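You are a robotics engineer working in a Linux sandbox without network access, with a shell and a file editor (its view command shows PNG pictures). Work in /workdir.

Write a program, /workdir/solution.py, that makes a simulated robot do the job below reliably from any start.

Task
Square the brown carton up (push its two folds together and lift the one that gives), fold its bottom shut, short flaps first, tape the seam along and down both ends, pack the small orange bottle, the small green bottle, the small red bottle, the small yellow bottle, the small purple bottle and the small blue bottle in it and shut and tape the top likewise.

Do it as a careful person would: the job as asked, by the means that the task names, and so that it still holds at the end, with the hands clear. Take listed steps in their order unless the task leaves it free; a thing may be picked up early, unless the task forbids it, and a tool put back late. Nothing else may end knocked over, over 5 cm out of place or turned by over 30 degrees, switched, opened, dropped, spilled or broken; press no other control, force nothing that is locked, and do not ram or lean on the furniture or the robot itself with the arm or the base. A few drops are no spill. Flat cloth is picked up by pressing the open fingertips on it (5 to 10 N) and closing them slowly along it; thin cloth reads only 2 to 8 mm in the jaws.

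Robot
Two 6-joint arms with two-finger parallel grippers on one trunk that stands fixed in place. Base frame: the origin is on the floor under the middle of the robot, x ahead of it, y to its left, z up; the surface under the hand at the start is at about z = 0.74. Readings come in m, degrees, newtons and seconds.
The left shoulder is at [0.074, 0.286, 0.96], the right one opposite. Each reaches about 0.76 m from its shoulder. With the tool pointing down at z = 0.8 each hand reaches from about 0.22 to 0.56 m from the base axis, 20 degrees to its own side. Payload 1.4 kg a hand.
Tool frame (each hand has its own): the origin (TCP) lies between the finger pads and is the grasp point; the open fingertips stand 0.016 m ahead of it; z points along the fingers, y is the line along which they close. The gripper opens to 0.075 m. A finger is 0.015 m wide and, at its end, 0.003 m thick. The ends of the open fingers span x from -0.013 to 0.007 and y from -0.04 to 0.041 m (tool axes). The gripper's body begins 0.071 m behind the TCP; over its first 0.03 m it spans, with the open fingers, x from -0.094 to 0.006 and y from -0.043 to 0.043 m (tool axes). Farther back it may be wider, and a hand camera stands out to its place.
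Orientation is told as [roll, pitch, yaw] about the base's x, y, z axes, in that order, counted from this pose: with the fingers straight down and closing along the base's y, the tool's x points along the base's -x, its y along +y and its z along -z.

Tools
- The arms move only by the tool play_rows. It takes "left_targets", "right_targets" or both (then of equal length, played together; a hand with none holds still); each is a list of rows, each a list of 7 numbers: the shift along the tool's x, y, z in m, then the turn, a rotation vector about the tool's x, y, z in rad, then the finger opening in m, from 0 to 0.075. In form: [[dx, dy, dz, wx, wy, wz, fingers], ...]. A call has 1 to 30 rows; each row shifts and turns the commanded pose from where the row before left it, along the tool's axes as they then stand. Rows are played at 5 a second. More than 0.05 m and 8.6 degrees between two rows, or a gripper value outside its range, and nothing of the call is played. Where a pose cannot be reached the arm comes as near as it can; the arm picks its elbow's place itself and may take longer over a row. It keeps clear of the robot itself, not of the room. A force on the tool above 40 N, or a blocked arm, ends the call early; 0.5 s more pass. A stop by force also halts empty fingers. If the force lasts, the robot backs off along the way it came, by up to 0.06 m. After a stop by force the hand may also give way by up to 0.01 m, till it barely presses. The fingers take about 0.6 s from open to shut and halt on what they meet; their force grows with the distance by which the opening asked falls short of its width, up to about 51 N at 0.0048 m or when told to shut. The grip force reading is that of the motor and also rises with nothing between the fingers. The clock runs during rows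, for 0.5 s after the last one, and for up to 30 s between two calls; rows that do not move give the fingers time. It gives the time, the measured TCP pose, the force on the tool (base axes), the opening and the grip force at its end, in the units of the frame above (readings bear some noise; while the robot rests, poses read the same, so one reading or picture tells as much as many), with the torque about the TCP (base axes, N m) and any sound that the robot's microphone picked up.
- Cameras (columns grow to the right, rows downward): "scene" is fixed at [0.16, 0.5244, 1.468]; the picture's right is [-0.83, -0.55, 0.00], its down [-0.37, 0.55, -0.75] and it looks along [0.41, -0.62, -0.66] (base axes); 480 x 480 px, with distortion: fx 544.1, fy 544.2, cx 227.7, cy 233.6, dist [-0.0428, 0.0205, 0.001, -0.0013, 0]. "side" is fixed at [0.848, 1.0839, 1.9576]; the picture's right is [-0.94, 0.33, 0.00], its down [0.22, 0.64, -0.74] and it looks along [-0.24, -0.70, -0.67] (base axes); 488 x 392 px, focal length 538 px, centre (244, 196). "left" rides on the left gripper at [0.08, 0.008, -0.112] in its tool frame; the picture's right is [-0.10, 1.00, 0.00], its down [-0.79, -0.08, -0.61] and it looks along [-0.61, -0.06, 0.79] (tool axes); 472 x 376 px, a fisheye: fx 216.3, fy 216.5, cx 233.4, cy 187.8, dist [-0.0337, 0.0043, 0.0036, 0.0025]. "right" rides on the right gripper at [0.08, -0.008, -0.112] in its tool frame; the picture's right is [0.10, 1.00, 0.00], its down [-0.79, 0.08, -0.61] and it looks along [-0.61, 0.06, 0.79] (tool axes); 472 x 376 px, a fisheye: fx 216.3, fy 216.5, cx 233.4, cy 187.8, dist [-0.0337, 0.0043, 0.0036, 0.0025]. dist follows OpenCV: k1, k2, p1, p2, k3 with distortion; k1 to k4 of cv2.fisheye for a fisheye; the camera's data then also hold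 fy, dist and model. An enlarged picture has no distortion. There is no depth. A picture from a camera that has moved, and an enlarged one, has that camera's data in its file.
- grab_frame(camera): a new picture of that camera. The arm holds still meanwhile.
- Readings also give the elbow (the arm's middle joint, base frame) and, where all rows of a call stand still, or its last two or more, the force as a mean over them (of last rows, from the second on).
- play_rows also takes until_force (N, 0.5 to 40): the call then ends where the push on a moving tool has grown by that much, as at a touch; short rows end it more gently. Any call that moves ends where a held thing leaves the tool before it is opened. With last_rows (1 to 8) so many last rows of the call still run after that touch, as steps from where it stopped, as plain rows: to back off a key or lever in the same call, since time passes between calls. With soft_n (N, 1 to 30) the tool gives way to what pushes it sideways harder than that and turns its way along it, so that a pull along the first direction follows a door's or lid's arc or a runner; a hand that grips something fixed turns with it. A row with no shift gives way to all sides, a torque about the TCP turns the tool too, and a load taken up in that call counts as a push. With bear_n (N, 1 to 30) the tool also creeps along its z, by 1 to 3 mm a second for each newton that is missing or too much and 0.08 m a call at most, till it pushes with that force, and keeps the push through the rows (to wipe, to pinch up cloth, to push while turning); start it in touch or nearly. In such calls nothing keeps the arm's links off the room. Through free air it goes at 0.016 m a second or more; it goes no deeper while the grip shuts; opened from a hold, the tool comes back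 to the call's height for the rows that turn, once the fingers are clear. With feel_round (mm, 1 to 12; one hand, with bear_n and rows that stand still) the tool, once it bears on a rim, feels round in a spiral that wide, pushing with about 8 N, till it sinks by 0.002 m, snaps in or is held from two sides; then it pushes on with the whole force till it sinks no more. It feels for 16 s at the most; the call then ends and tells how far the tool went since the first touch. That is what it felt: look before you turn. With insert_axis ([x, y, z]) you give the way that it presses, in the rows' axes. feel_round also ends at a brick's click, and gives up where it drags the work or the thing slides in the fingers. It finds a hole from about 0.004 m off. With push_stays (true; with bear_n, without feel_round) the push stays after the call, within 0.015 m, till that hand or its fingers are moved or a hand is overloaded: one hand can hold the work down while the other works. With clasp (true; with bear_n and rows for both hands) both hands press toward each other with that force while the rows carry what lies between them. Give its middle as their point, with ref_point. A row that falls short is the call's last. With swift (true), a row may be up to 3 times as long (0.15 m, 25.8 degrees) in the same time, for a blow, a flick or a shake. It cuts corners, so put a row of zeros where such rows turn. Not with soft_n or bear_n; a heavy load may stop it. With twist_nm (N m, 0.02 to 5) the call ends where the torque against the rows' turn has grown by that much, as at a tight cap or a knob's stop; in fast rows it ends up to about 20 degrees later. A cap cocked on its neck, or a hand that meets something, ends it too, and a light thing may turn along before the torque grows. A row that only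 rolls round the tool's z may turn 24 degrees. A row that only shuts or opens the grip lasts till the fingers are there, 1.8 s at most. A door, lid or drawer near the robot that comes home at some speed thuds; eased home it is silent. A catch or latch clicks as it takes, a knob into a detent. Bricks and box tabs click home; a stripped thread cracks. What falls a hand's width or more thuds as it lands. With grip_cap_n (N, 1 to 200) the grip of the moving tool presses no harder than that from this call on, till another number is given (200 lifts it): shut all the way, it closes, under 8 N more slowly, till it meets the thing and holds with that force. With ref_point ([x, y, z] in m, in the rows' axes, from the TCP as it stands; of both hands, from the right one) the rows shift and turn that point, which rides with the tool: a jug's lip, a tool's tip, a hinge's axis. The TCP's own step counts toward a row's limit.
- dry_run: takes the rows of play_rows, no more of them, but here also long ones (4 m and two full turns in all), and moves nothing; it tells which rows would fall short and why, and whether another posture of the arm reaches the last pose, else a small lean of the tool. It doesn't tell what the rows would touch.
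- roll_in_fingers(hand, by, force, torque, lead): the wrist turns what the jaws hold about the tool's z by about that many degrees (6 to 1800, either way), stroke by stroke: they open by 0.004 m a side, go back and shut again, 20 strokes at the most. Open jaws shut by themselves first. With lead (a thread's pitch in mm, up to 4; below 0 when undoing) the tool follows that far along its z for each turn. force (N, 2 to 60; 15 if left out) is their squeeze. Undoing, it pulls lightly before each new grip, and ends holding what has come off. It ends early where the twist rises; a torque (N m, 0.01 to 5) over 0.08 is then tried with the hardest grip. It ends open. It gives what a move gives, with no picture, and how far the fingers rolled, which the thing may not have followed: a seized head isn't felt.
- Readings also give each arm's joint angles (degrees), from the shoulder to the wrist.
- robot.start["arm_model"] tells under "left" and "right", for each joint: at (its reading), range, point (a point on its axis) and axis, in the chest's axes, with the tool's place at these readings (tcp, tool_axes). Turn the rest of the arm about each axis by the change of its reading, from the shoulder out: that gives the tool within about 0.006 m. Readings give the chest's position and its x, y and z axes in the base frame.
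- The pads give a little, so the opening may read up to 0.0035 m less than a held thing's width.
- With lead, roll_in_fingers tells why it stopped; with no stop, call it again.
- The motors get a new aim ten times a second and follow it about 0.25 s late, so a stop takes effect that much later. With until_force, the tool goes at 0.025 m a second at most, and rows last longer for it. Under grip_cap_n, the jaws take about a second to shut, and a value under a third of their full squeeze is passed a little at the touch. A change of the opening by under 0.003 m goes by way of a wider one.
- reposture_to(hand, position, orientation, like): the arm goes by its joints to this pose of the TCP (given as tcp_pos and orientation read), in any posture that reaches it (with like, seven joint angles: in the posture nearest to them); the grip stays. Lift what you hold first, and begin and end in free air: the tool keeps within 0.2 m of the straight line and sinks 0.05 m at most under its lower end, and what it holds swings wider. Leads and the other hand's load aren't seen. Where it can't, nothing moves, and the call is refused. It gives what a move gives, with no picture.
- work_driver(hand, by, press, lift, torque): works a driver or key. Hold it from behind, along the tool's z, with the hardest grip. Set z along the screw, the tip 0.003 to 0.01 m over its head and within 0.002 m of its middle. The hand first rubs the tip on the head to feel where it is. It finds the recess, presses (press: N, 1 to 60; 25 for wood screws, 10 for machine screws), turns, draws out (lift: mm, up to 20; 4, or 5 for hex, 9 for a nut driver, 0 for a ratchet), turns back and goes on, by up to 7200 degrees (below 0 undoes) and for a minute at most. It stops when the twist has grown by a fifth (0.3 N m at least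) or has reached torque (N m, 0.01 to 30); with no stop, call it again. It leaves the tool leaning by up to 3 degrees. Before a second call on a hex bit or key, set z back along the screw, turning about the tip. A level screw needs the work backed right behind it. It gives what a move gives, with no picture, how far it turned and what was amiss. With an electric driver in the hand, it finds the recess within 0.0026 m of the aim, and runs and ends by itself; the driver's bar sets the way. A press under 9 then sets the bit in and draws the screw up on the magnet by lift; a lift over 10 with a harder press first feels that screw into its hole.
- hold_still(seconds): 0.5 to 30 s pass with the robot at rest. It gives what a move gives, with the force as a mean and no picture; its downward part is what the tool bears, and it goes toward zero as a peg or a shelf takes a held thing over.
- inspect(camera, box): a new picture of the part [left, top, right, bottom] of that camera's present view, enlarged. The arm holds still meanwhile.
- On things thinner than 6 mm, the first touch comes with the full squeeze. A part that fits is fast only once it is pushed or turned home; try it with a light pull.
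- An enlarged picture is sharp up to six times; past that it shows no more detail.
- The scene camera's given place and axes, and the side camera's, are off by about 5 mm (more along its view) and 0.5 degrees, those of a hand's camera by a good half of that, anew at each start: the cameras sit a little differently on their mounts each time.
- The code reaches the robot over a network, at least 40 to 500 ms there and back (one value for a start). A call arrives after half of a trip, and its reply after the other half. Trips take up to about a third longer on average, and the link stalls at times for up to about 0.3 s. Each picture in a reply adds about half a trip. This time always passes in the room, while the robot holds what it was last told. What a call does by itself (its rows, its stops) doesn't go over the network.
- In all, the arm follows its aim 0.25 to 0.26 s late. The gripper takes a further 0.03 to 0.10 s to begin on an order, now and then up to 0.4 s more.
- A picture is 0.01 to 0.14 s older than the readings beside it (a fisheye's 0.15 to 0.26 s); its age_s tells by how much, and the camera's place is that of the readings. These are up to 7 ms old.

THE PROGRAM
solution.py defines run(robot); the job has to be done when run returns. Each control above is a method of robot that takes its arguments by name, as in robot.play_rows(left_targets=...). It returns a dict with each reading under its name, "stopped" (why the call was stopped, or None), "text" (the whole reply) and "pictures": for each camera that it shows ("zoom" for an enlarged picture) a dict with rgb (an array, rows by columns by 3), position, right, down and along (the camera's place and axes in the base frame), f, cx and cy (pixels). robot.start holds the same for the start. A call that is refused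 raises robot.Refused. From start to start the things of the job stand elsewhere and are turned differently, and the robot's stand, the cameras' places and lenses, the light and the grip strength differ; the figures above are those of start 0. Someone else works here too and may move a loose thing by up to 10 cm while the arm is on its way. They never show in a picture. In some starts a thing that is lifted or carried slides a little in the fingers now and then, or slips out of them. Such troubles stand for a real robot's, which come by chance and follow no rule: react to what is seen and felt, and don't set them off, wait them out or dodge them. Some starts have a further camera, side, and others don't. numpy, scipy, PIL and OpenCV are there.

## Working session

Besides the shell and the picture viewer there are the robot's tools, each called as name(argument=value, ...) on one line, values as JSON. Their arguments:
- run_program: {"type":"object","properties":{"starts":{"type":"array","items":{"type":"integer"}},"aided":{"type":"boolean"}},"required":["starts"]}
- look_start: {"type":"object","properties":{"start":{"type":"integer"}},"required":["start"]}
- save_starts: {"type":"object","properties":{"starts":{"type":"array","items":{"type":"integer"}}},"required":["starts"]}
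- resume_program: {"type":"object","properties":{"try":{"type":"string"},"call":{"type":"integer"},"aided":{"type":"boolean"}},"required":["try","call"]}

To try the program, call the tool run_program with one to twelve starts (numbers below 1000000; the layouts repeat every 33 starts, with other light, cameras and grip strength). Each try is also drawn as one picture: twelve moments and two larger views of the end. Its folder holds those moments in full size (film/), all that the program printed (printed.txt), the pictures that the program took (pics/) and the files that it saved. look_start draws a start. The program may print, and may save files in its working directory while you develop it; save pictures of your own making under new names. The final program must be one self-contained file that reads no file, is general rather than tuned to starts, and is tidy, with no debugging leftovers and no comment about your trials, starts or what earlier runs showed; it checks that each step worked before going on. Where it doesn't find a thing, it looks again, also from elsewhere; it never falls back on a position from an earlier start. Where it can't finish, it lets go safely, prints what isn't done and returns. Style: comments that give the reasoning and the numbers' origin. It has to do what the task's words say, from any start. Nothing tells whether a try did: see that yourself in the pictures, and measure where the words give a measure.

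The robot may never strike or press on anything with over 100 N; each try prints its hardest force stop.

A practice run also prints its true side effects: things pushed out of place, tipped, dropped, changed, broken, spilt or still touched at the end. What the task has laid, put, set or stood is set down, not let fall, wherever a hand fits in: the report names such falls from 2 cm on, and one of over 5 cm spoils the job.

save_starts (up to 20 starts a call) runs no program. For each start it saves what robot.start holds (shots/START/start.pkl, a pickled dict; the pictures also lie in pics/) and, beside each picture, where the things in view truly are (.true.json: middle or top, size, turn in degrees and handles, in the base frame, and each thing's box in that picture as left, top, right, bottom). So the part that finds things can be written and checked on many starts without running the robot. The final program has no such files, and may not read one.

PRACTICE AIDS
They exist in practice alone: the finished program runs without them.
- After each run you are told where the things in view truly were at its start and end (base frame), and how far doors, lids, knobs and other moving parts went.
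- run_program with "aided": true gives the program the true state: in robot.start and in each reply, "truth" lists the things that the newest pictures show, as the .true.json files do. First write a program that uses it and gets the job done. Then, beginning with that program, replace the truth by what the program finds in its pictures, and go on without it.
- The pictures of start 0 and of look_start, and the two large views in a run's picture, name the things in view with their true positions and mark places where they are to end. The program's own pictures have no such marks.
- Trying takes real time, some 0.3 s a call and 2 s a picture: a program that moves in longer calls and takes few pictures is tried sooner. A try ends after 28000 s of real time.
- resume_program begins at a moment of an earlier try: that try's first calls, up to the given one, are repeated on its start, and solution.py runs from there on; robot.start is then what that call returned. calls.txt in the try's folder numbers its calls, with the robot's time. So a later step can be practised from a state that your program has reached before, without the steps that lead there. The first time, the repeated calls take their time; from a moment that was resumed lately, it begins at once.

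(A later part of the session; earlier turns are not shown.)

```bash
cd /workdir; cat src/job2.py
```

```text
# The gun as balls, and the two grips on its handle. Only the second leaves the wrist room for the whole stroke.
GUN_BALLS = np.array([(*p, 0.031) for p in ROLL + ring(0.027, n=6)] + [(0.1, -0.025, 0, 0.028)] +
                     [(0.138, -0.045, z, 0.016) for z in (-0.014, 0.014)] + [(x, -0.018, 0, 0.017) for x in (-0.05, -0.08, -0.11, -0.14)])
CARRY_GRIP = at(vec(-0.052, -0.018, -0.018), rot(Y, -25) @ DOWN)
WORK_GRIP = at(vec(-0.047, -0.018, -0.018), rot(Z, 180) @ DOWN)
GUN_WEIGHT, ROLLER_ROUND = 4.3, 0.012


def gun_stand(S):
    """Where the gun lies ready: at the table's edge, turned so far that the wrist gets round to the working grip."""
    p = vec(max(S.edge + 0.035, 0.31), min(0.27, S.gun_home[1, 3] - 0.045), TABLE + GUN_HEIGHT)
    return at(p, rot(Z, bearing("left", p) + 72), level(WORK_GRIP[:3, 3]))


def take_gun(A, S, grip):
    """Lifts the gun by its handle. For the working grip it returns where the roll was in the hand before that."""
    for _ in range(5):
        guess = S.gun
        A.travel("left", shifted(guess @ grip, 0.1 * Z), 0.06)
        S.gun = gun_in(S.view("left"))
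        if S.gun is None:
            S.gun = guess
            find_gun(A, S)
        elif (gap(S.gun, guess) < vec(0.025, 12)).all():
            T = S.gun @ grip
            print("   gun", (S.gun[:3, 3] - TRUTH["blue tape gun"]["centre"]).round(3), round(yaw_of(S.gun) - TRUTH["blue tape gun"]["yaw"])) if not MOCK else 0  # DBG
            A.move("left", backed(T, 0.045), speed=0.08)
            A.settle("left")
            A.move("left", T, speed=0.06)
            A.settle("left")
            if 0.019 < A.fingers("left", 0) < 0.026 or MOCK:
                S.gun, S.gun_home, S.taken["left"] = None, S.gun if S.gun_home is None else S.gun_home, (S.gun, grip)
                A.carry("left", np.c_[apply(inv(grip), GUN_BALLS[:, :3]), GUN_BALLS[:, 3]], weight=GUN_WEIGHT, middle=apply(inv(grip), 0.02 * X))
                seat = roll_in(S.view("left"), A.read("left") @ inv(grip)) if grip is WORK_GRIP else None
                A.move("left", shifted(T, 0.03 * Z), speed=0.06)
                state(A, "lifted", ["left"])  # DBG
                return seat
            A.fingers("left", 0.06)
    raise Trouble("the tape gun could not be gripped")


def put_gun(A, S, G, grip):
    A.point["left"] = TIP
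    A.travel("left", shifted(G @ grip, 0.025 * Z))
    A.settle("left", 0.003)
    A.move("left", G @ grip, push=-GUN_WEIGHT * Z, speed=0.03)
    A.carry("left")
    A.push["left"] = NONE
    A.ease_off("left")
    A.fingers("left", 0.06)
    state(A, "put", ["left"])  # DBG
    S.gun = G
    A.move("left", [backed(G @ grip, 0.05), shifted(backed(G @ grip, 0.05), 0.05 * Z)], speed=0.08)
    find_gun(A, S)


def ready_gun(A, S):
    if S.gun_home is None or (gap(S.gun, gun_stand(S)) > vec(0.03, 10)).any():
        take_gun(A, S, CARRY_GRIP)
        put_gun(A, S, gun_stand(S), CARRY_GRIP)


def return_gun(A, S):
    take_gun(A, S, CARRY_GRIP)
    put_gun(A, S, S.gun_home, CARRY_GRIP)
    check((gap(S.gun, S.gun_home) < vec(0.025, 15)).all(), "the tape gun is not back in its place")
    rest(A, *HANDS)


def facing(flap, angle):
    return OUT[flap] * cosd(angle) + Z * sind(angle)


def flap_point(flap, angle, along, depth, off):
    """A point at off over a flap's outer face, seen from the rim."""
    hinge = LONG * OUT[flap] - CARD * Z + along * Y if flap < RIGHT else WIDE * OUT[flap] + along * X
    return hinge + depth * facing(flap, angle + 90) + (CARD + off) * facing(flap, angle)


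class Fold:
    """A fingertip's work on one flap. lean gives the tool's axes, seen from the rim, for each angle of the flap."""

    def __init__(self, S, hand, flap, along, depth, lean, finger=0.0):
        self.S, self.A, self.hand, self.other = S, S.arms, hand, HANDS[hand == "left"]
        self.flap, self.aim, self.spot, self.lean, self.finger = flap, vec(along, depth), vec(along, depth), lean, finger
        self.opening, self.rest = min(2 * abs(finger), OPEN), 0.0

    def corner(self, angle):
        return TIP + vec(-0.005 * np.tanh(4 * facing(self.flap, angle) @ self.lean(angle)[:, 0]), self.finger, 0)

    def place(self, angle, off=0.0):
        return self.S.rim @ at(flap_point(self.flap, angle, *self.spot, off), self.lean(angle), self.corner(angle))

    def force(self, angle, brace):
        moment = (SHORT_CREASE if self.flap < RIGHT else LONG_CREASE) * np.clip(0.3 + (angle - self.rest) / (20 + self.rest / 2), 0, 1)
        # A push that slants downward helps to keep the carton in its place. With no hand to brace it, it has to be nearly plumb.
        way = np.clip(angle + (15 if self.flap < RIGHT else 25), 0 if brace else 76, 90)
        return -moment / max(self.spot[1], 0.028) / cosd(way - angle) * self.S.rim[:3, :3] @ facing(self.flap, way)

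    def touching(self):
        """Where the fingertip is on the flap, and the flap's angle that follows from it."""
        p = apply(inv(self.S.rim) @ self.A.read(self.hand), self.corner(self.S.angles[self.flap])) - flap_point(self.flap, 0, 0, 0, -CARD)
        depth = np.hypot(p @ OUT[self.flap], p[2])
        return vec(p[1] if self.flap < RIGHT else p[0], depth), atan2d(-p @ OUT[self.flap], p[2]) + np.degrees(CARD / depth)

    def come(self, *cameras):
        self.spot = self.aim
        self.A.travel(self.hand, shifted(self.place(self.S.angles[self.flap], 0.028), 0.01 * Z), self.opening)
        self.S.look(self.hand, *cameras, shift=1, turn=4)

    def land(self, weight, brace):
        A, self.rest = self.A, self.S.angles[self.flap]
        A.move(self.hand, [self.place(self.rest, off) for off in (0.016, 0.006)], speed=0.06)
        A.settle(self.hand)
        state(A, "ready %d" % self.flap)  # DBG
        A.play({self.hand: A.path(self.hand, self.place(self.rest), push=self.force(self.rest, brace)),
                self.other: A.path(self.other, push=-weight * Z - brace * level(self.force(self.rest, brace)))})

    def bend(self, least, end, weight=0.0, brace=0.0):
        """Bends the flap to end, or till it stalls past least. The other hand bears down with weight, and meets the share brace of the sideways push."""
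        A, S, angle, stalls, lead, more = self.A, self.S, self.S.angles[self.flap], 0, 0.0, 1.0
        if not A.push[self.hand].any():
            self.land(weight, brace)
        # Under this load the wrists' play lets the flap stay up to 25 degrees behind the readings, so the hand looks after each part of the arc.
        for _ in range(8):
            angles = np.linspace(angle, min(angle + 28, end + 3), 7)[2:]
            pushes = [more * self.force(a - 30 * (more - 1), brace) for a in angles]
            A.play({self.hand: [(self.place(a - lead), self.opening, push) for a, push in zip(angles, pushes)],
                    self.other: [(A.goal[self.other], A.grip[self.other], -weight * Z - brace * level(push)) for push in pushes]})
            S.angles[self.flap] = np.clip(self.touching()[1], angle - 10, angle + 45)
            S.look(self.hand, shift=0.7, turn=3, angles=np.where(np.arange(5) == self.flap, 8, 2))
            spot, angle = self.touching()
            state(A, "fold %.0f %.0f %s" % (angles[-1], angle, (spot * 1000).round()))  # DBG
            check(0.018 < spot[1] < FLAP + 0.004 and abs(angle - angles[-1]) < 45, "the fingertip has slid off its place on the flap")
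            self.spot, S.angles[self.flap] = spot + np.clip(self.aim - spot, -0.003, 0.003), angle
            stalls, lead = stalls + 1 if angle < angles[0] else 0, max(lead + 0.7 * (angle - angles[-1]), 0)
            # A flap that lags gets a harder push, turned back toward its face so that the fingertip keeps its hold.
            more = np.clip(more + (angles[-1] - angle - 6) / 60, 1, 1.5)
            if angle > end - 4 or stalls >= (1 if angle > least else 3):
                break
        check(angle > least, "the flap does not go down")
        return abs(spot[1] - self.aim[1])

    def release(self):
        """Follows the flap up till it has sprung back, to a good half of its angle, and lifts off."""
        angle, push = self.S.angles[self.flap], self.A.push[self.hand]
        self.S.angles[self.flap] = 0.55 * angle
        self.A.play({self.hand: [(self.place(angle * (0.5 + s / 2)), self.opening, s * s * push) for s in np.linspace(0.9, 0, 9)]})
        self.A.move(self.hand, shifted(self.place(angle / 2, 0.012), 0.008 * Z), speed=0.06)

    def shut(self, weight, brace):
        """Bends the flap flat with an open hand, whose other finger has to land on the opposite flap."""
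        for _ in range(4):
            if self.bend(82, 92, weight, brace) < 0.008:
                return
            self.release()
            self.come()
        raise Trouble("the fingers do not come down on both flaps")


def from_left(lean):
    """The tool's axes, seen from the rim, when it leans to the left with its camera on that side."""
    return rot(X, lean) @ axes(-Z, x=-Y)


def fold_short(A, S):
    """Folds the short flaps in, and leaves one finger of the left hand standing on each."""
    far = Fold(S, "left", FAR, -0.012, 0.043, lambda a: rot(Y, 8 - a / 11) @ from_left(32), 0.0375)
    near = Fold(S, "right", NEAR, 0.026, 0.031, lambda a: rot(Z, 160) @ tool(54 - a / 25, a / 30 - 22, 108), -0.0385)
    # An upright flap takes ten times the force that slides the carton, so the left hand holds the far end meanwhile.
    anchored = S.angles[FAR] < 25
    if anchored:
        pinch(A, S, "left", lambda: S.rim @ at(flap_point(FAR, S.angles[FAR], 0.008, 0.02, -CARD / 2), far.lean(0)), 0.06)
    near.come("scene")
    near.bend(78, 92, 0, float(anchored))
    if anchored:
        A.fingers("left", OPEN)
        A.move("left", far.place(S.angles[FAR], 0.018), speed=0.08)
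        S.look("left", shift=0.7, turn=4)
    else:
        far.come()
    far.shut(5, 0.8)
    back = S.rim[:3, 0]
    A.both(None, [shifted(A.goal["right"], d) for d in (0.01 * Z + 0.008 * back, 0.035 * Z + 0.066 * back)], (-7 * Z, NONE))


def right_fold(S):
    """A fingertip grips only within 38 degrees of a face's normal, so it comes upright as its flap goes down."""
    def lean(a):
        return rot(Z, 160) @ tool(8 - a / 20, np.interp(a, (0, 50, 88), (-54, -50, -27)), np.interp(a, (50, 88), (-40, 7)))

    return Fold(S, "right", RIGHT, 0.013, 0.045, lean)


def cover(A, S, right):
    """Bends the right long flap so far over the short ones that it keeps them down, and takes the left hand out from under it."""
    # Short flaps that stand above the rim wedge the long one; fingers that are deeper than 0.015 m are in its way.
    for _ in range(4):
        S.angles[[NEAR, FAR]] = 97
        S.look("left", shift=0.7, turn=3, angles=(2, 6, 6, 2, 2))
        high = A.tip("left")[2] - S.rim[2, 3] + 0.006
        state(A, "sunk %.0f" % (high * 1000), ["left"])  # DBG
        if abs(high) < 0.004:
            break
        A.move("left", shifted(A.goal["left"], -np.clip(1.3 * high, -0.006, 0.006) * Z), push=-7 * Z, speed=0.01)
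    right.come()
    right.bend(33, 48, 7, 0.9)
    A.both(None, right.place(S.angles[RIGHT]), (-6 * Z, 0.8 * right.force(48, 0)))
    A.move("left", backed(A.goal["left"], 0.09), speed=0.08)


def straddle(S):
    """Brings the open right hand over the far end of the seam."""
    both = Fold(S, "right", RIGHT, -0.06, 0.036, lambda a: rot(Z, 238) @ rot(Y, -34) @ DOWN, -0.037)
    both.come()
    return both


def fold_long(A, S, right):
    """Folds the long flaps flat, and leaves one finger of the right hand standing on each."""
    right.bend(68, 90)
    A.move("right", push=-12 * Z)
    S.angles[[NEAR, FAR, RIGHT]] = 90
    state(A, "right down")  # DBG
    left = Fold(S, "left", LEFT, 0.044, 0.042, lambda a: rot(Y, a / 4) @ from_left(np.interp(a, (20, 90), (55, 29))) @ rot(Z, 25))
    left.come()
    left.bend(68, 90, 12, 0.8)
    S.angles[LEFT] = 90
    # The right hand lets its flap rise and takes it down again with open fingers, so that the second one lands on the left flap.
    A.move("right", push=-5 * Z)
    right.release()
    straddle(S).bend(68, 90, 8, 0.6)
    A.both(None, None, (-3 * Z, -13 * Z))
    A.move("left", shifted(A.goal["left"], 0.04 * Z), speed=0.04)
    state(A, "held")  # DBG
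    # The right hand's camera looks along the top, so a flap that has sprung up would stand out against the room.
    cam, edge = S.view("right"), np.array([flap_point(LEFT, 55, along, 0.05, 0) for along in np.linspace(-0.07, 0.07, 29)])
    check(MOCK or sample(cam["card"], project(cam, apply(S.rim, edge))[None]).mean() < 0.45, "the left flap does not stay down under the right hand")
    S.angles[1:5] = 90


def roll_tape(A, S, seat):
    """Rolls one strip up the near end, along the seam and down the far end. Returns False, with the flaps still held, if it could not begin."""
    seam, grip = S.rim @ pose(NONE, rot(Z, 180)), WORK_GRIP
    ahead, end, top = seam[:3, 0].copy(), LONG + CARD + ROLLER_ROUND, CARD + ROLLER_ROUND

    def gun(s, z, lean):
        # Where the arm hardly reaches, the gun may run 8 degrees askew and lean 6 less. Under 42 degrees its blade would scrape the far end.
        ways = [rot(Z, 8 * k) @ rot(Y, lean - 6 * k) @ np.column_stack([-Z, -X, Y]) for k in np.linspace(0, float(lean > 45), 7)]
        # Low on the near end the tilt yields to the wrist, which needs 13 degrees before its limit to press and to bear the gun.
        for aside in np.arange(tilt * np.interp(lean, (-24, -10, 5), (1, 0.6, 0)), -7, -1):
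            T = max((seam @ at(vec(s, 0, z), rot(X, -aside) @ R, ROLLER) @ grip for R in ways), key=lambda T: min(ik("left", T)[2], 30))
            if ik("left", T)[3] > -75.5:
                break
        return T

    def height():
        return A.tip("left")[2] - seam[2, 3]

    def roll(place, push, hold, face=None, speed=0.025):
        paths = {"left": A.path("left", gun(*place), push=push, speed=speed, spin=15), "right": A.path("right", push=hold)}
        try:
            A.play(paths) if face is None else A.follow(paths, "left", normal=face)
        except Trouble:
            # The tape ties the gun to the carton, so the stroke goes on after a stop.
            check(A.width("left") > 0.015, "the tape gun has slipped from the hand")
        state(A, "roll %s" % (apply(inv(seam), A.tip("left")) * 1000).round(), ["left"])  # DBG
        if face is not None:
            # The roller has felt where the face truly is. Going on from there keeps the push what it should be.
            felt = -np.clip(A.miss("left") @ face, -0.005, 0.005) * face
            seam[:], A.goal["left"] = shifted(seam, felt), shifted(A.goal["left"], felt)

    # The seam points nearly at the right elbow, so the gun tilts till its handle is sure to pass that.
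    for tilt in range(9):
        handle = apply(gun(-end, -0.01, -24), A.held["left"][-2:, :3]), GUN_BALLS[-2:, 3]
        if apart(handle, body("right", A.read("right"), OPEN)) > 0.042:
            break
    print("   tilt", tilt)  # DBG
< truncated lines 281-298 >
...ft"], d * seam[:3, 1] - 0.015 * ahead) for d in (0, 0.13)], None, (NONE, -13 * Z), speed=0.04)
        return False
    roll((-end, top + 0.002, -15), 2.5 * ahead + Z, -13 * Z)
    roll((-0.073, top + 0.006, -10), ahead, -13 * Z)
    A.trim["left"] = level(A.trim["left"])
    roll((-0.07, top, -10), ahead - 8 * Z, -13 * Z, Z, speed=0.02)
    roll((-0.05, top, -10), 2 * ahead - 9 * Z, -13 * Z, Z)
    # The roller and the tape now hold the flaps, and the right hand makes way.
    A.ease_off("right")
    A.move("right", backed(A.goal["right"], 0.04), speed=0.05)
    behind = S.rim @ at(vec(0.02, 0.04, CARD), rot(Z, 250) @ rot(Y, -28) @ DOWN)
    A.travel("right", shifted(behind, 0.03 * Z - 0.08 * seam[:3, 1]), 0)
    for s, lean in ((-0.012, 5), (0.022, 15), (0.046, 34), (0.064, 52)):
        roll((s, top, lean), 2 * ahead - 9 * Z, NONE, Z)
    A.travel("right", shifted(behind, 0.015 * Z))
    A.settle("right", 0.003)
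    A.move("right", behind, push=-14 * Z, speed=0.03)
    # The strip breaks where the roller skips more than 0.04 m. So it presses till it drops over the edge, and again right below that.
    for s in (LONG + 0.002, LONG + 0.011, LONG + 0.02):
        if height() > 0.004:
            roll((s, top, 52), 2 * ahead - 7 * Z, -14 * Z)
    A.trim["left"] = NONE
    for z, press, down in ((-0.017, 1, 0), (-0.018, 6, 1.5), (-0.045, 6, 2), (-0.064, 6, 2)):
        roll((end, z, 53), -press * ahead - down * Z, press / 2 * ahead - 14 * Z, ahead)
    # Drawn 0.1 m away from the wall with the gun tipped back, the tape parts at the blade.
    for off, lean in ((0.02, 45), (0.04, 35), (0.065, 25), (0.09, 20), (0.11, 15), (0.13, 5)):
        if off < 0.12 or not A.heard.endswith("snap"):
            roll((end + off, -0.08 - off / 10, lean), NONE, -14 * Z, speed=0.03)
    A.ease_off("right")
    A.move("right", backed(A.goal["right"], 0.05), speed=0.06)
    return True


def taped(S, cam, xs, zs):
    """The share of the seam's points at xs and zs that tape covers. It has the card's hue, but 1.4 to 3 times its colour."""
    colour = sample(cam["colour"], project(cam, apply(S.rim, grid(xs, 0, zs)[:, None] + grid(0, (-0.042, -0.007, 0.007, 0.042), 0))))
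    print("   taped", np.median(colour[:, ::3]).round(2), (colour[:, 1:3].min(1) / np.median(colour[:, ::3])).round(1))  # DBG
    return (colour[:, 1:3].min(1) > 1.2 * np.median(colour[:, ::3])).mean()


def seam_taped(S):
    return taped(S, S.view("scene"), np.linspace(-0.07, 0.07, 8), CARD)


def tape(A, S):
    for _ in range(4):
        seat = take_gun(A, S, WORK_GRIP)
        S.look("scene", "right", shift=0.7, turn=4, angles=(1, 0, 0, 3, 3))
        rolled = roll_tape(A, S, seat)
        if rolled:
            rest(A, "right")
        put_gun(A, S, gun_stand(S), WORK_GRIP)
        if rolled:
            print("   heard", A.heard.replace("rip", "r").replace("snap", "S"))  # DBG
            return
    raise Trouble("the tape does not take hold")


def is_taped(A, S):
    """Looks whether tape runs along the whole seam, and 0.04 m or more down both ends."""
    rest(A, *HANDS)
    S.look("scene", "right", shift=1, turn=4, angles=(1, 0, 0, 3, 3))
    if MOCK: return True  # DBG
    if seam_taped(S) < 0.8:
        return False
    for hand in HANDS:
        peer(A, hand, apply(S.rim, vec(-SIDE[hand] * LONG, 0, -0.03)), -SIDE[hand] * S.rim[:3, 0])
    cams = S.look(*HANDS, shift=0.7, turn=3, angles=(1, 0, 0, 0, 0))
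    for hand in HANDS: taped(S, cams[hand], -SIDE[hand] * (LONG + CARD), np.arange(-0.04, -0.081, -0.005))  # DBG
    return min(taped(S, cams[hand], -SIDE[hand] * (LONG + CARD), np.linspace(-0.008, -0.04, 6)) for hand in HANDS) > 0.8


def clasp(A, S, depth, roll=0.0, squeeze=4.5):
    """Takes the carton between the hands at depth under its rim, rolls it about that line, and brings it to the work place.

    The two fingertips of the open left hand turn it; the shut right hand is the bearing on the other side.
    """
    def middle():
        return pose(apply(S.rim, -depth * Z), axes(Z, y=-S.rim[:3, 1]))

    def hands(M, s, off=0.0):
        wall = (WIDE + CARD + off) * Y
        return (M @ at(wall + off * Z, rot(Y, roll * (s - 0.5)) @ rot(X, -54) @ axes(-Z, x=Y), TIP - 0.005 * X),
                M @ at(off * Z - wall, rot(Y, roll * (s - 0.5) / 5 - 24) @ rot(X, 48) @ axes(-Z, x=Y), TIP + 0.005 * X))

    for _ in range(3):
        guess = middle()
        for hand, T, opening in zip(HANDS, hands(guess, 0, 0.03), (OPEN, 0)):
            A.travel(hand, T, opening)
        S.look(*CAMERAS, angles=(1, 2, 2, 2, 2))
        if gap(middle(), guess)[0] < 0.025:
            break
    start, end = middle(), work_place(S) @ pose(NONE, rot(Z, 180))
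    A.both(*(shifted(T, -0.01 * Z) for T in hands(start, 0, 0.01)), speed=0.06)
    for hand in HANDS:
        A.settle(hand, 0.003)
    A.both(*hands(start, 0), np.outer((-1, 1), squeeze * start[:3, 1]), speed=0.02)
    state(A, "clasped")  # DBG
    grip, paths, S.maybe = inv(start) @ S.rim, {hand: [] for hand in HANDS}, [(S.rim, S.angles)]
    for s, lift in [(0, 0.004), (0, 0.008)] + [(s, 0.012) for s in np.linspace(0, 1, 21)] + [(1, 0.006), (1, 0), (1, -0.004)]:
        M = blend(start, shifted(end, start[2, 3] * Z), s)
        S.rim = M @ pose(NONE, rot(Y, roll * s)) @ grip
        S.seat()
        for hand, T in zip(HANDS, hands(shifted(middle(), lift * bool(roll) * Z), s)):
            paths[hand].append((T, A.grip[hand], -SIDE[hand] * squeeze * M[:3, 1]))
    for part in (slice(0, 9), slice(9, 16), slice(16, 23), slice(23, None)):
        A.follow({hand: path[part] for hand, path in paths.items()}, *HANDS, normal=end[:3, 1])
    state(A, "rolled")  # DBG
    A.ease_off(*HANDS)
    A.both(*hands(middle(), 1, 0.03), speed=0.05)
    S.look(*CAMERAS, angles=(1, 2, 2, 2, 2))


def astray(S):
    """The stroke with the tape gun leaves the arms only 0.02 m and 6 degrees of latitude."""
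    return S.rim[2, 2] > 0.5 and (gap(S.rim, shifted(work_place(S), S.rim[2, 3] * Z)) > vec(0.022, 6)).any()


def arrange(A, S):
    """Before each stage: the bottles have to be out of the way, and the carton where both hands reach round it."""
    rest(A, *HANDS)
    S.look("scene", "right", angles=(1, 3, 3, 3, 3))
    for name in ("scene", "right") if S.bottles else ():
        spot_bottles(S, S.view(name))
    make_room(A, S)
    for _ in range(2):
        if astray(S):
            # Till its bottom is taped, the carton folds up again under more than 4 N.
            clasp(A, S, 0.05, squeeze=4.5 if S.angles[5] > 45 else 2.5)


def shut(A, S):
    """Folds the upper end shut, short flaps first, and tapes it."""
    ready_gun(A, S)
    arrange(A, S)
    right = right_fold(S)
    if S.angles[RIGHT] > 35 and seam_taped(S) > 0.4:
        if is_taped(A, S):
            return
        # A strip that has come out too short holds the flaps down for the next one.
        rest(A, *HANDS)
        S.angles[1:5] = 90
        straddle(S).land(0, 0)
        A.move("right", push=-13 * Z)
    else:
        # Without tape no long flap stays below 55 degrees.
        S.angles[[RIGHT, LEFT]] = S.angles[[RIGHT, LEFT]].clip(max=55)
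        if S.angles[RIGHT] < 35:
            fold_short(A, S)
            cover(A, S, right)
        else:
            right.come()
        fold_long(A, S, right)
    tape(A, S)
    check(is_taped(A, S), "the strip of tape is broken or too short")


def turn_over(A, S):
    """Stands the carton on its taped end, by two quarter turns: that is as far as the left wrist rolls."""
    if S.angles[5] < 45:
        S.rim, S.angles = S.rim @ pose(-HIGH * Z, rot(Y, 180)), np.r_[180 - S.angles[0], np.zeros(4), np.full(4, 90)]
    arrange(A, S)
    for _ in range(4):
        if S.rim[2, 2] < 0.5:
            clasp(A, S, 0.056 if S.rim[2, 2] < -0.5 else 0.045, -90)
    check(S.rim[2, 2] > 0.5, "the carton does not turn over")


def next_slot(S):
    """Where the next bottle's foot goes, seen from the rim: first the corners, 6 mm from the walls, then the gaps between them."""
    if len(S.packed) < 4:
        return grid((-0.053, 0.053), (-0.028, 0.028), 0)[len(S.packed)]
    spots = grid(np.arange(-0.02, 0.021, 0.002), -0.028 if len(S.packed) == 4 else np.arange(0.018, 0.032, 0.002), 0)
    gaps = np.c_[np.linalg.norm(spots[:, None] - list(S.packed.values()), axis=2) - ROUND, WIDE - spots[:, 1]]
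    return spots[np.exp(-gaps / 0.002).sum(1).argmin()]


def standing(S, hold, foot, tilt, yaw):
    """The tool's pose that has the held bottle over a point of the carton's floor, tilted about the rim's x and y."""
    R = rot(X, tilt[0]) @ rot(Y, tilt[1]) @ rot(Z, yaw - yaw_of(hold))
    return S.rim @ pose(foot + (CARD - HIGH + ROUND * sind(np.hypot(*tilt))) * Z, R) @ hold


def roomiest(S, hold, foot, yaws=(0, 20, -20, 45, 70, 90)):
    """The room that the hand has at best with the bottle on foot, and the tilt and yaw that give it. A bottle topples from 25 degrees on."""
    balls, walls = np.array(gripper("right", 0.04)), S.solids()
    # A flap's edge does not get in between the hand's parts, so the gaps between the balls are filled.
    filled = np.unique((balls[:-3, None] + balls[:-3]).reshape(-1, 4) / 2, axis=0)
    balls = np.vstack([filled, balls[-3:], (*apply(inv(hold), 0.07 * Z), 0.013)])
    others = [(S.rim @ pose(p + (CARD - HIGH + TALL / 2) * Z), vec(0.015, 0.015, TALL / 2)) for p in S.packed.values()]

    def merit(tilt, yaw):
        T = shifted(standing(S, hold, foot, tilt, yaw), 0.004 * Z)
        hull = apply(T, balls[:, :3]), balls[:, 3]
        least = min(room(hull, walls[::3] + walls[1::3]), room(hull, others) + 0.004, margin("right", shifted(T, 0.06 * Z)) / 1000, 0.014)
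        return least - 0.0003 * np.hypot(*tilt)

    tilts = [t for t in grid(np.arange(-10, 11, 2.5), np.arange(-10, 11, 2.5), 0)[:, :2] if np.hypot(*t) < 11.3]
    return max(((merit(tilt, yaw), tilt, yaw) for tilt in tilts for yaw in yaws), key=lambda c: c[0])


def stow(A, S, colour):
    """Stands a bottle in the carton. The hand only fits near the middle, so the bottle leans that way till it is let go."""
    foot = next_slot(S)
    entry = foot * vec(0.3, 0.75 if len(S.packed) < 5 else 1, 0)
    holds = {lean: at((TALL - CAP_TALL / 2) * Z, tool(lean, 0, 0), CAP_GRIP) for lean in (12, 20, 28, 36)}
    hold = take_bottle(A, S, colour, {lean: roomiest(S, H, foot)[0] + 0.004 for lean, H in holds.items()})
    _, tilt, yaw = roomiest(S, hold, foot)
    first = roomiest(S, hold, entry, [yaw])[1]
    print("   stow", foot, round(atan2d(np.hypot(*hold[:2, 2]), -hold[2, 2])), tilt, yaw, first, round(_ * 1000))  # DBG

    def over(height):
        # High over the flaps the arm reaches only with the bottle leaning toward it.
        ways = [standing(S, hold, entry + height * Z, first * (height < 0.1) + lean * vec(-0.5, 0.87), yaw) for lean in range(0, 28, 3)]
        return max(ways, key=lambda T: min(margin("right", T), 8))

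    A.travel("right", over(0.2))
    S.look("scene", "right", shift=1, turn=4, angles=(1, 2, 2, 2, 2))
    A.move("right", [over(0.2), over(0.16), over(0.125)], speed=0.08)
    try:
        S.look("right", shift=0.5, turn=2, angles=(0, 1, 1, 1, 1))
        A.move("right", over(0.12), speed=0.05)
        A.settle("right")
        for height in (0.07, 0.014):
            A.follow({"right": A.path("right", over(height), speed=0.05)}, "right")
            state(A, "in", ["right"])  # DBG
            check(A.miss("right")[2] > -0.014, "the bottle does not go in")
        S.look("right", shift=0.4, turn=2, angles=(0, 1, 1, 1, 1))
        for height in (0.009, 0.006):
            A.follow({"right": A.path("right", standing(S, hold, foot + height * Z, tilt, yaw), speed=0.04)}, "right")
            state(A, "in", ["right"])  # DBG
        set_bottle(A, standing(S, hold, foot, tilt, yaw), 2 * ROUND + 0.005, 0.014)
    except Trouble:
        # A bottle that leaves the fingers between the walls is in the carton all the same.
        if 0.024 < A.width("right") < 0.04:
            A.trim["right"] = NONE
            A.move("right", [over(height) for height in (0.07, 0.12, 0.16, 0.2)], speed=0.06)
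            raise
        A.carry("right")
    S.packed[colour] = level(apply(inv(S.rim) @ A.read("right") @ inv(hold), NONE))
    A.move("right", [shifted(A.goal["right"], 0.025 * Z), over(0.11)], speed=0.06)
    S.look("scene", "right", shift=1, turn=4, angles=(1, 2, 2, 2, 2))
    stowed(S); print("   noted", (S.packed[colour] * 1000).round())  # DBG


def pack(A, S):
    arrange(A, S)
    for colour in HUES:
        if colour not in S.packed:
            stow(A, S, colour)


def worked(step, A, *more):
    try:
        step(A, *more)
    except (Trouble, A.robot.Refused) as trouble:
        print("Trouble: %s." % trouble)
        troubled(A)  # DBG
        return False
    return True


def withdraw(A, hand):
    if 0.001 < A.width(hand) < 0.045:
        A.fingers(hand, 0.045)
    A.move(hand, shifted(backed(A.goal[hand], 0.03), 0.01 * Z), speed=0.06)


def let_go(A, S):
    """Frees the hands after a failed step. What they still carry goes back to where it was taken from."""
    worked(Arms.ease_off, A, *HANDS)
    empty = [hand for hand in HANDS if not len(A.held[hand]) or A.width(hand) < 0.015]
    for hand in empty:
        A.carry(hand)
        worked(withdraw, A, hand)
    for hand, put in zip(HANDS, (put_gun, stand_bottle)):
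        if hand not in empty:
            worked(put, A, S, *S.taken[hand])
    for hand in HANDS:
        if not len(A.held[hand]):
            worked(rest, A, hand)


def take_stock(A, S):
    """Looks how things stand after a failed step."""
    check(not any(len(A.held[hand]) for hand in HANDS), "a hand is not free")
    if not S.bottles and not S.packed:
        return
    # Let go, a folded flap springs back by nearly half, unless tape or a long flap keeps it down.
    held = S.angles
    sprung = np.r_[held[0], np.where(held[1:5] > 16, 0.62 * held[1:5] - 8, held[1:5]), held[5:]]
    guesses = [np.where(np.isin(np.arange(9), kept), held, sprung) for kept in ((), (NEAR, FAR), (NEAR, FAR, RIGHT), (NEAR, FAR, RIGHT, LEFT))]
    S.angles, S.maybe = guesses[int(held[RIGHT] > 55)], S.maybe + [(S.rim, angles) for angles in np.unique(guesses, axis=0)]
    doubt = (2, 0, 0, 18, 0) if lies_flat(S) else np.r_[8, 6 + sprung[1:5].clip(0, 40) / 4]
    worked(lambda A: S.look("scene", shift=3, turn=12, angles=doubt), A)
    for hand in HANDS:
        overlook(A, S, hand, 0.2 * SIDE[hand])
    S.look(*CAMERAS, shift=2, turn=8, angles=doubt)
    find_gun(A, S)
    find_bottles(A, S)


STEPS = [("find the things", survey), ("square the carton up", square_up), ("shut and tape the bottom", shut), ("turn the carton over", turn_over),
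         ("pack the bottles", pack), ("shut and tape the top", shut), ("put the tape gun back", return_gun)]


def achieved(step, A, S):
    for again in range(4):
        if (not again or worked(take_stock, A, S)) and worked(step, A, S):
            return True
        let_go(A, S)
    return False
```

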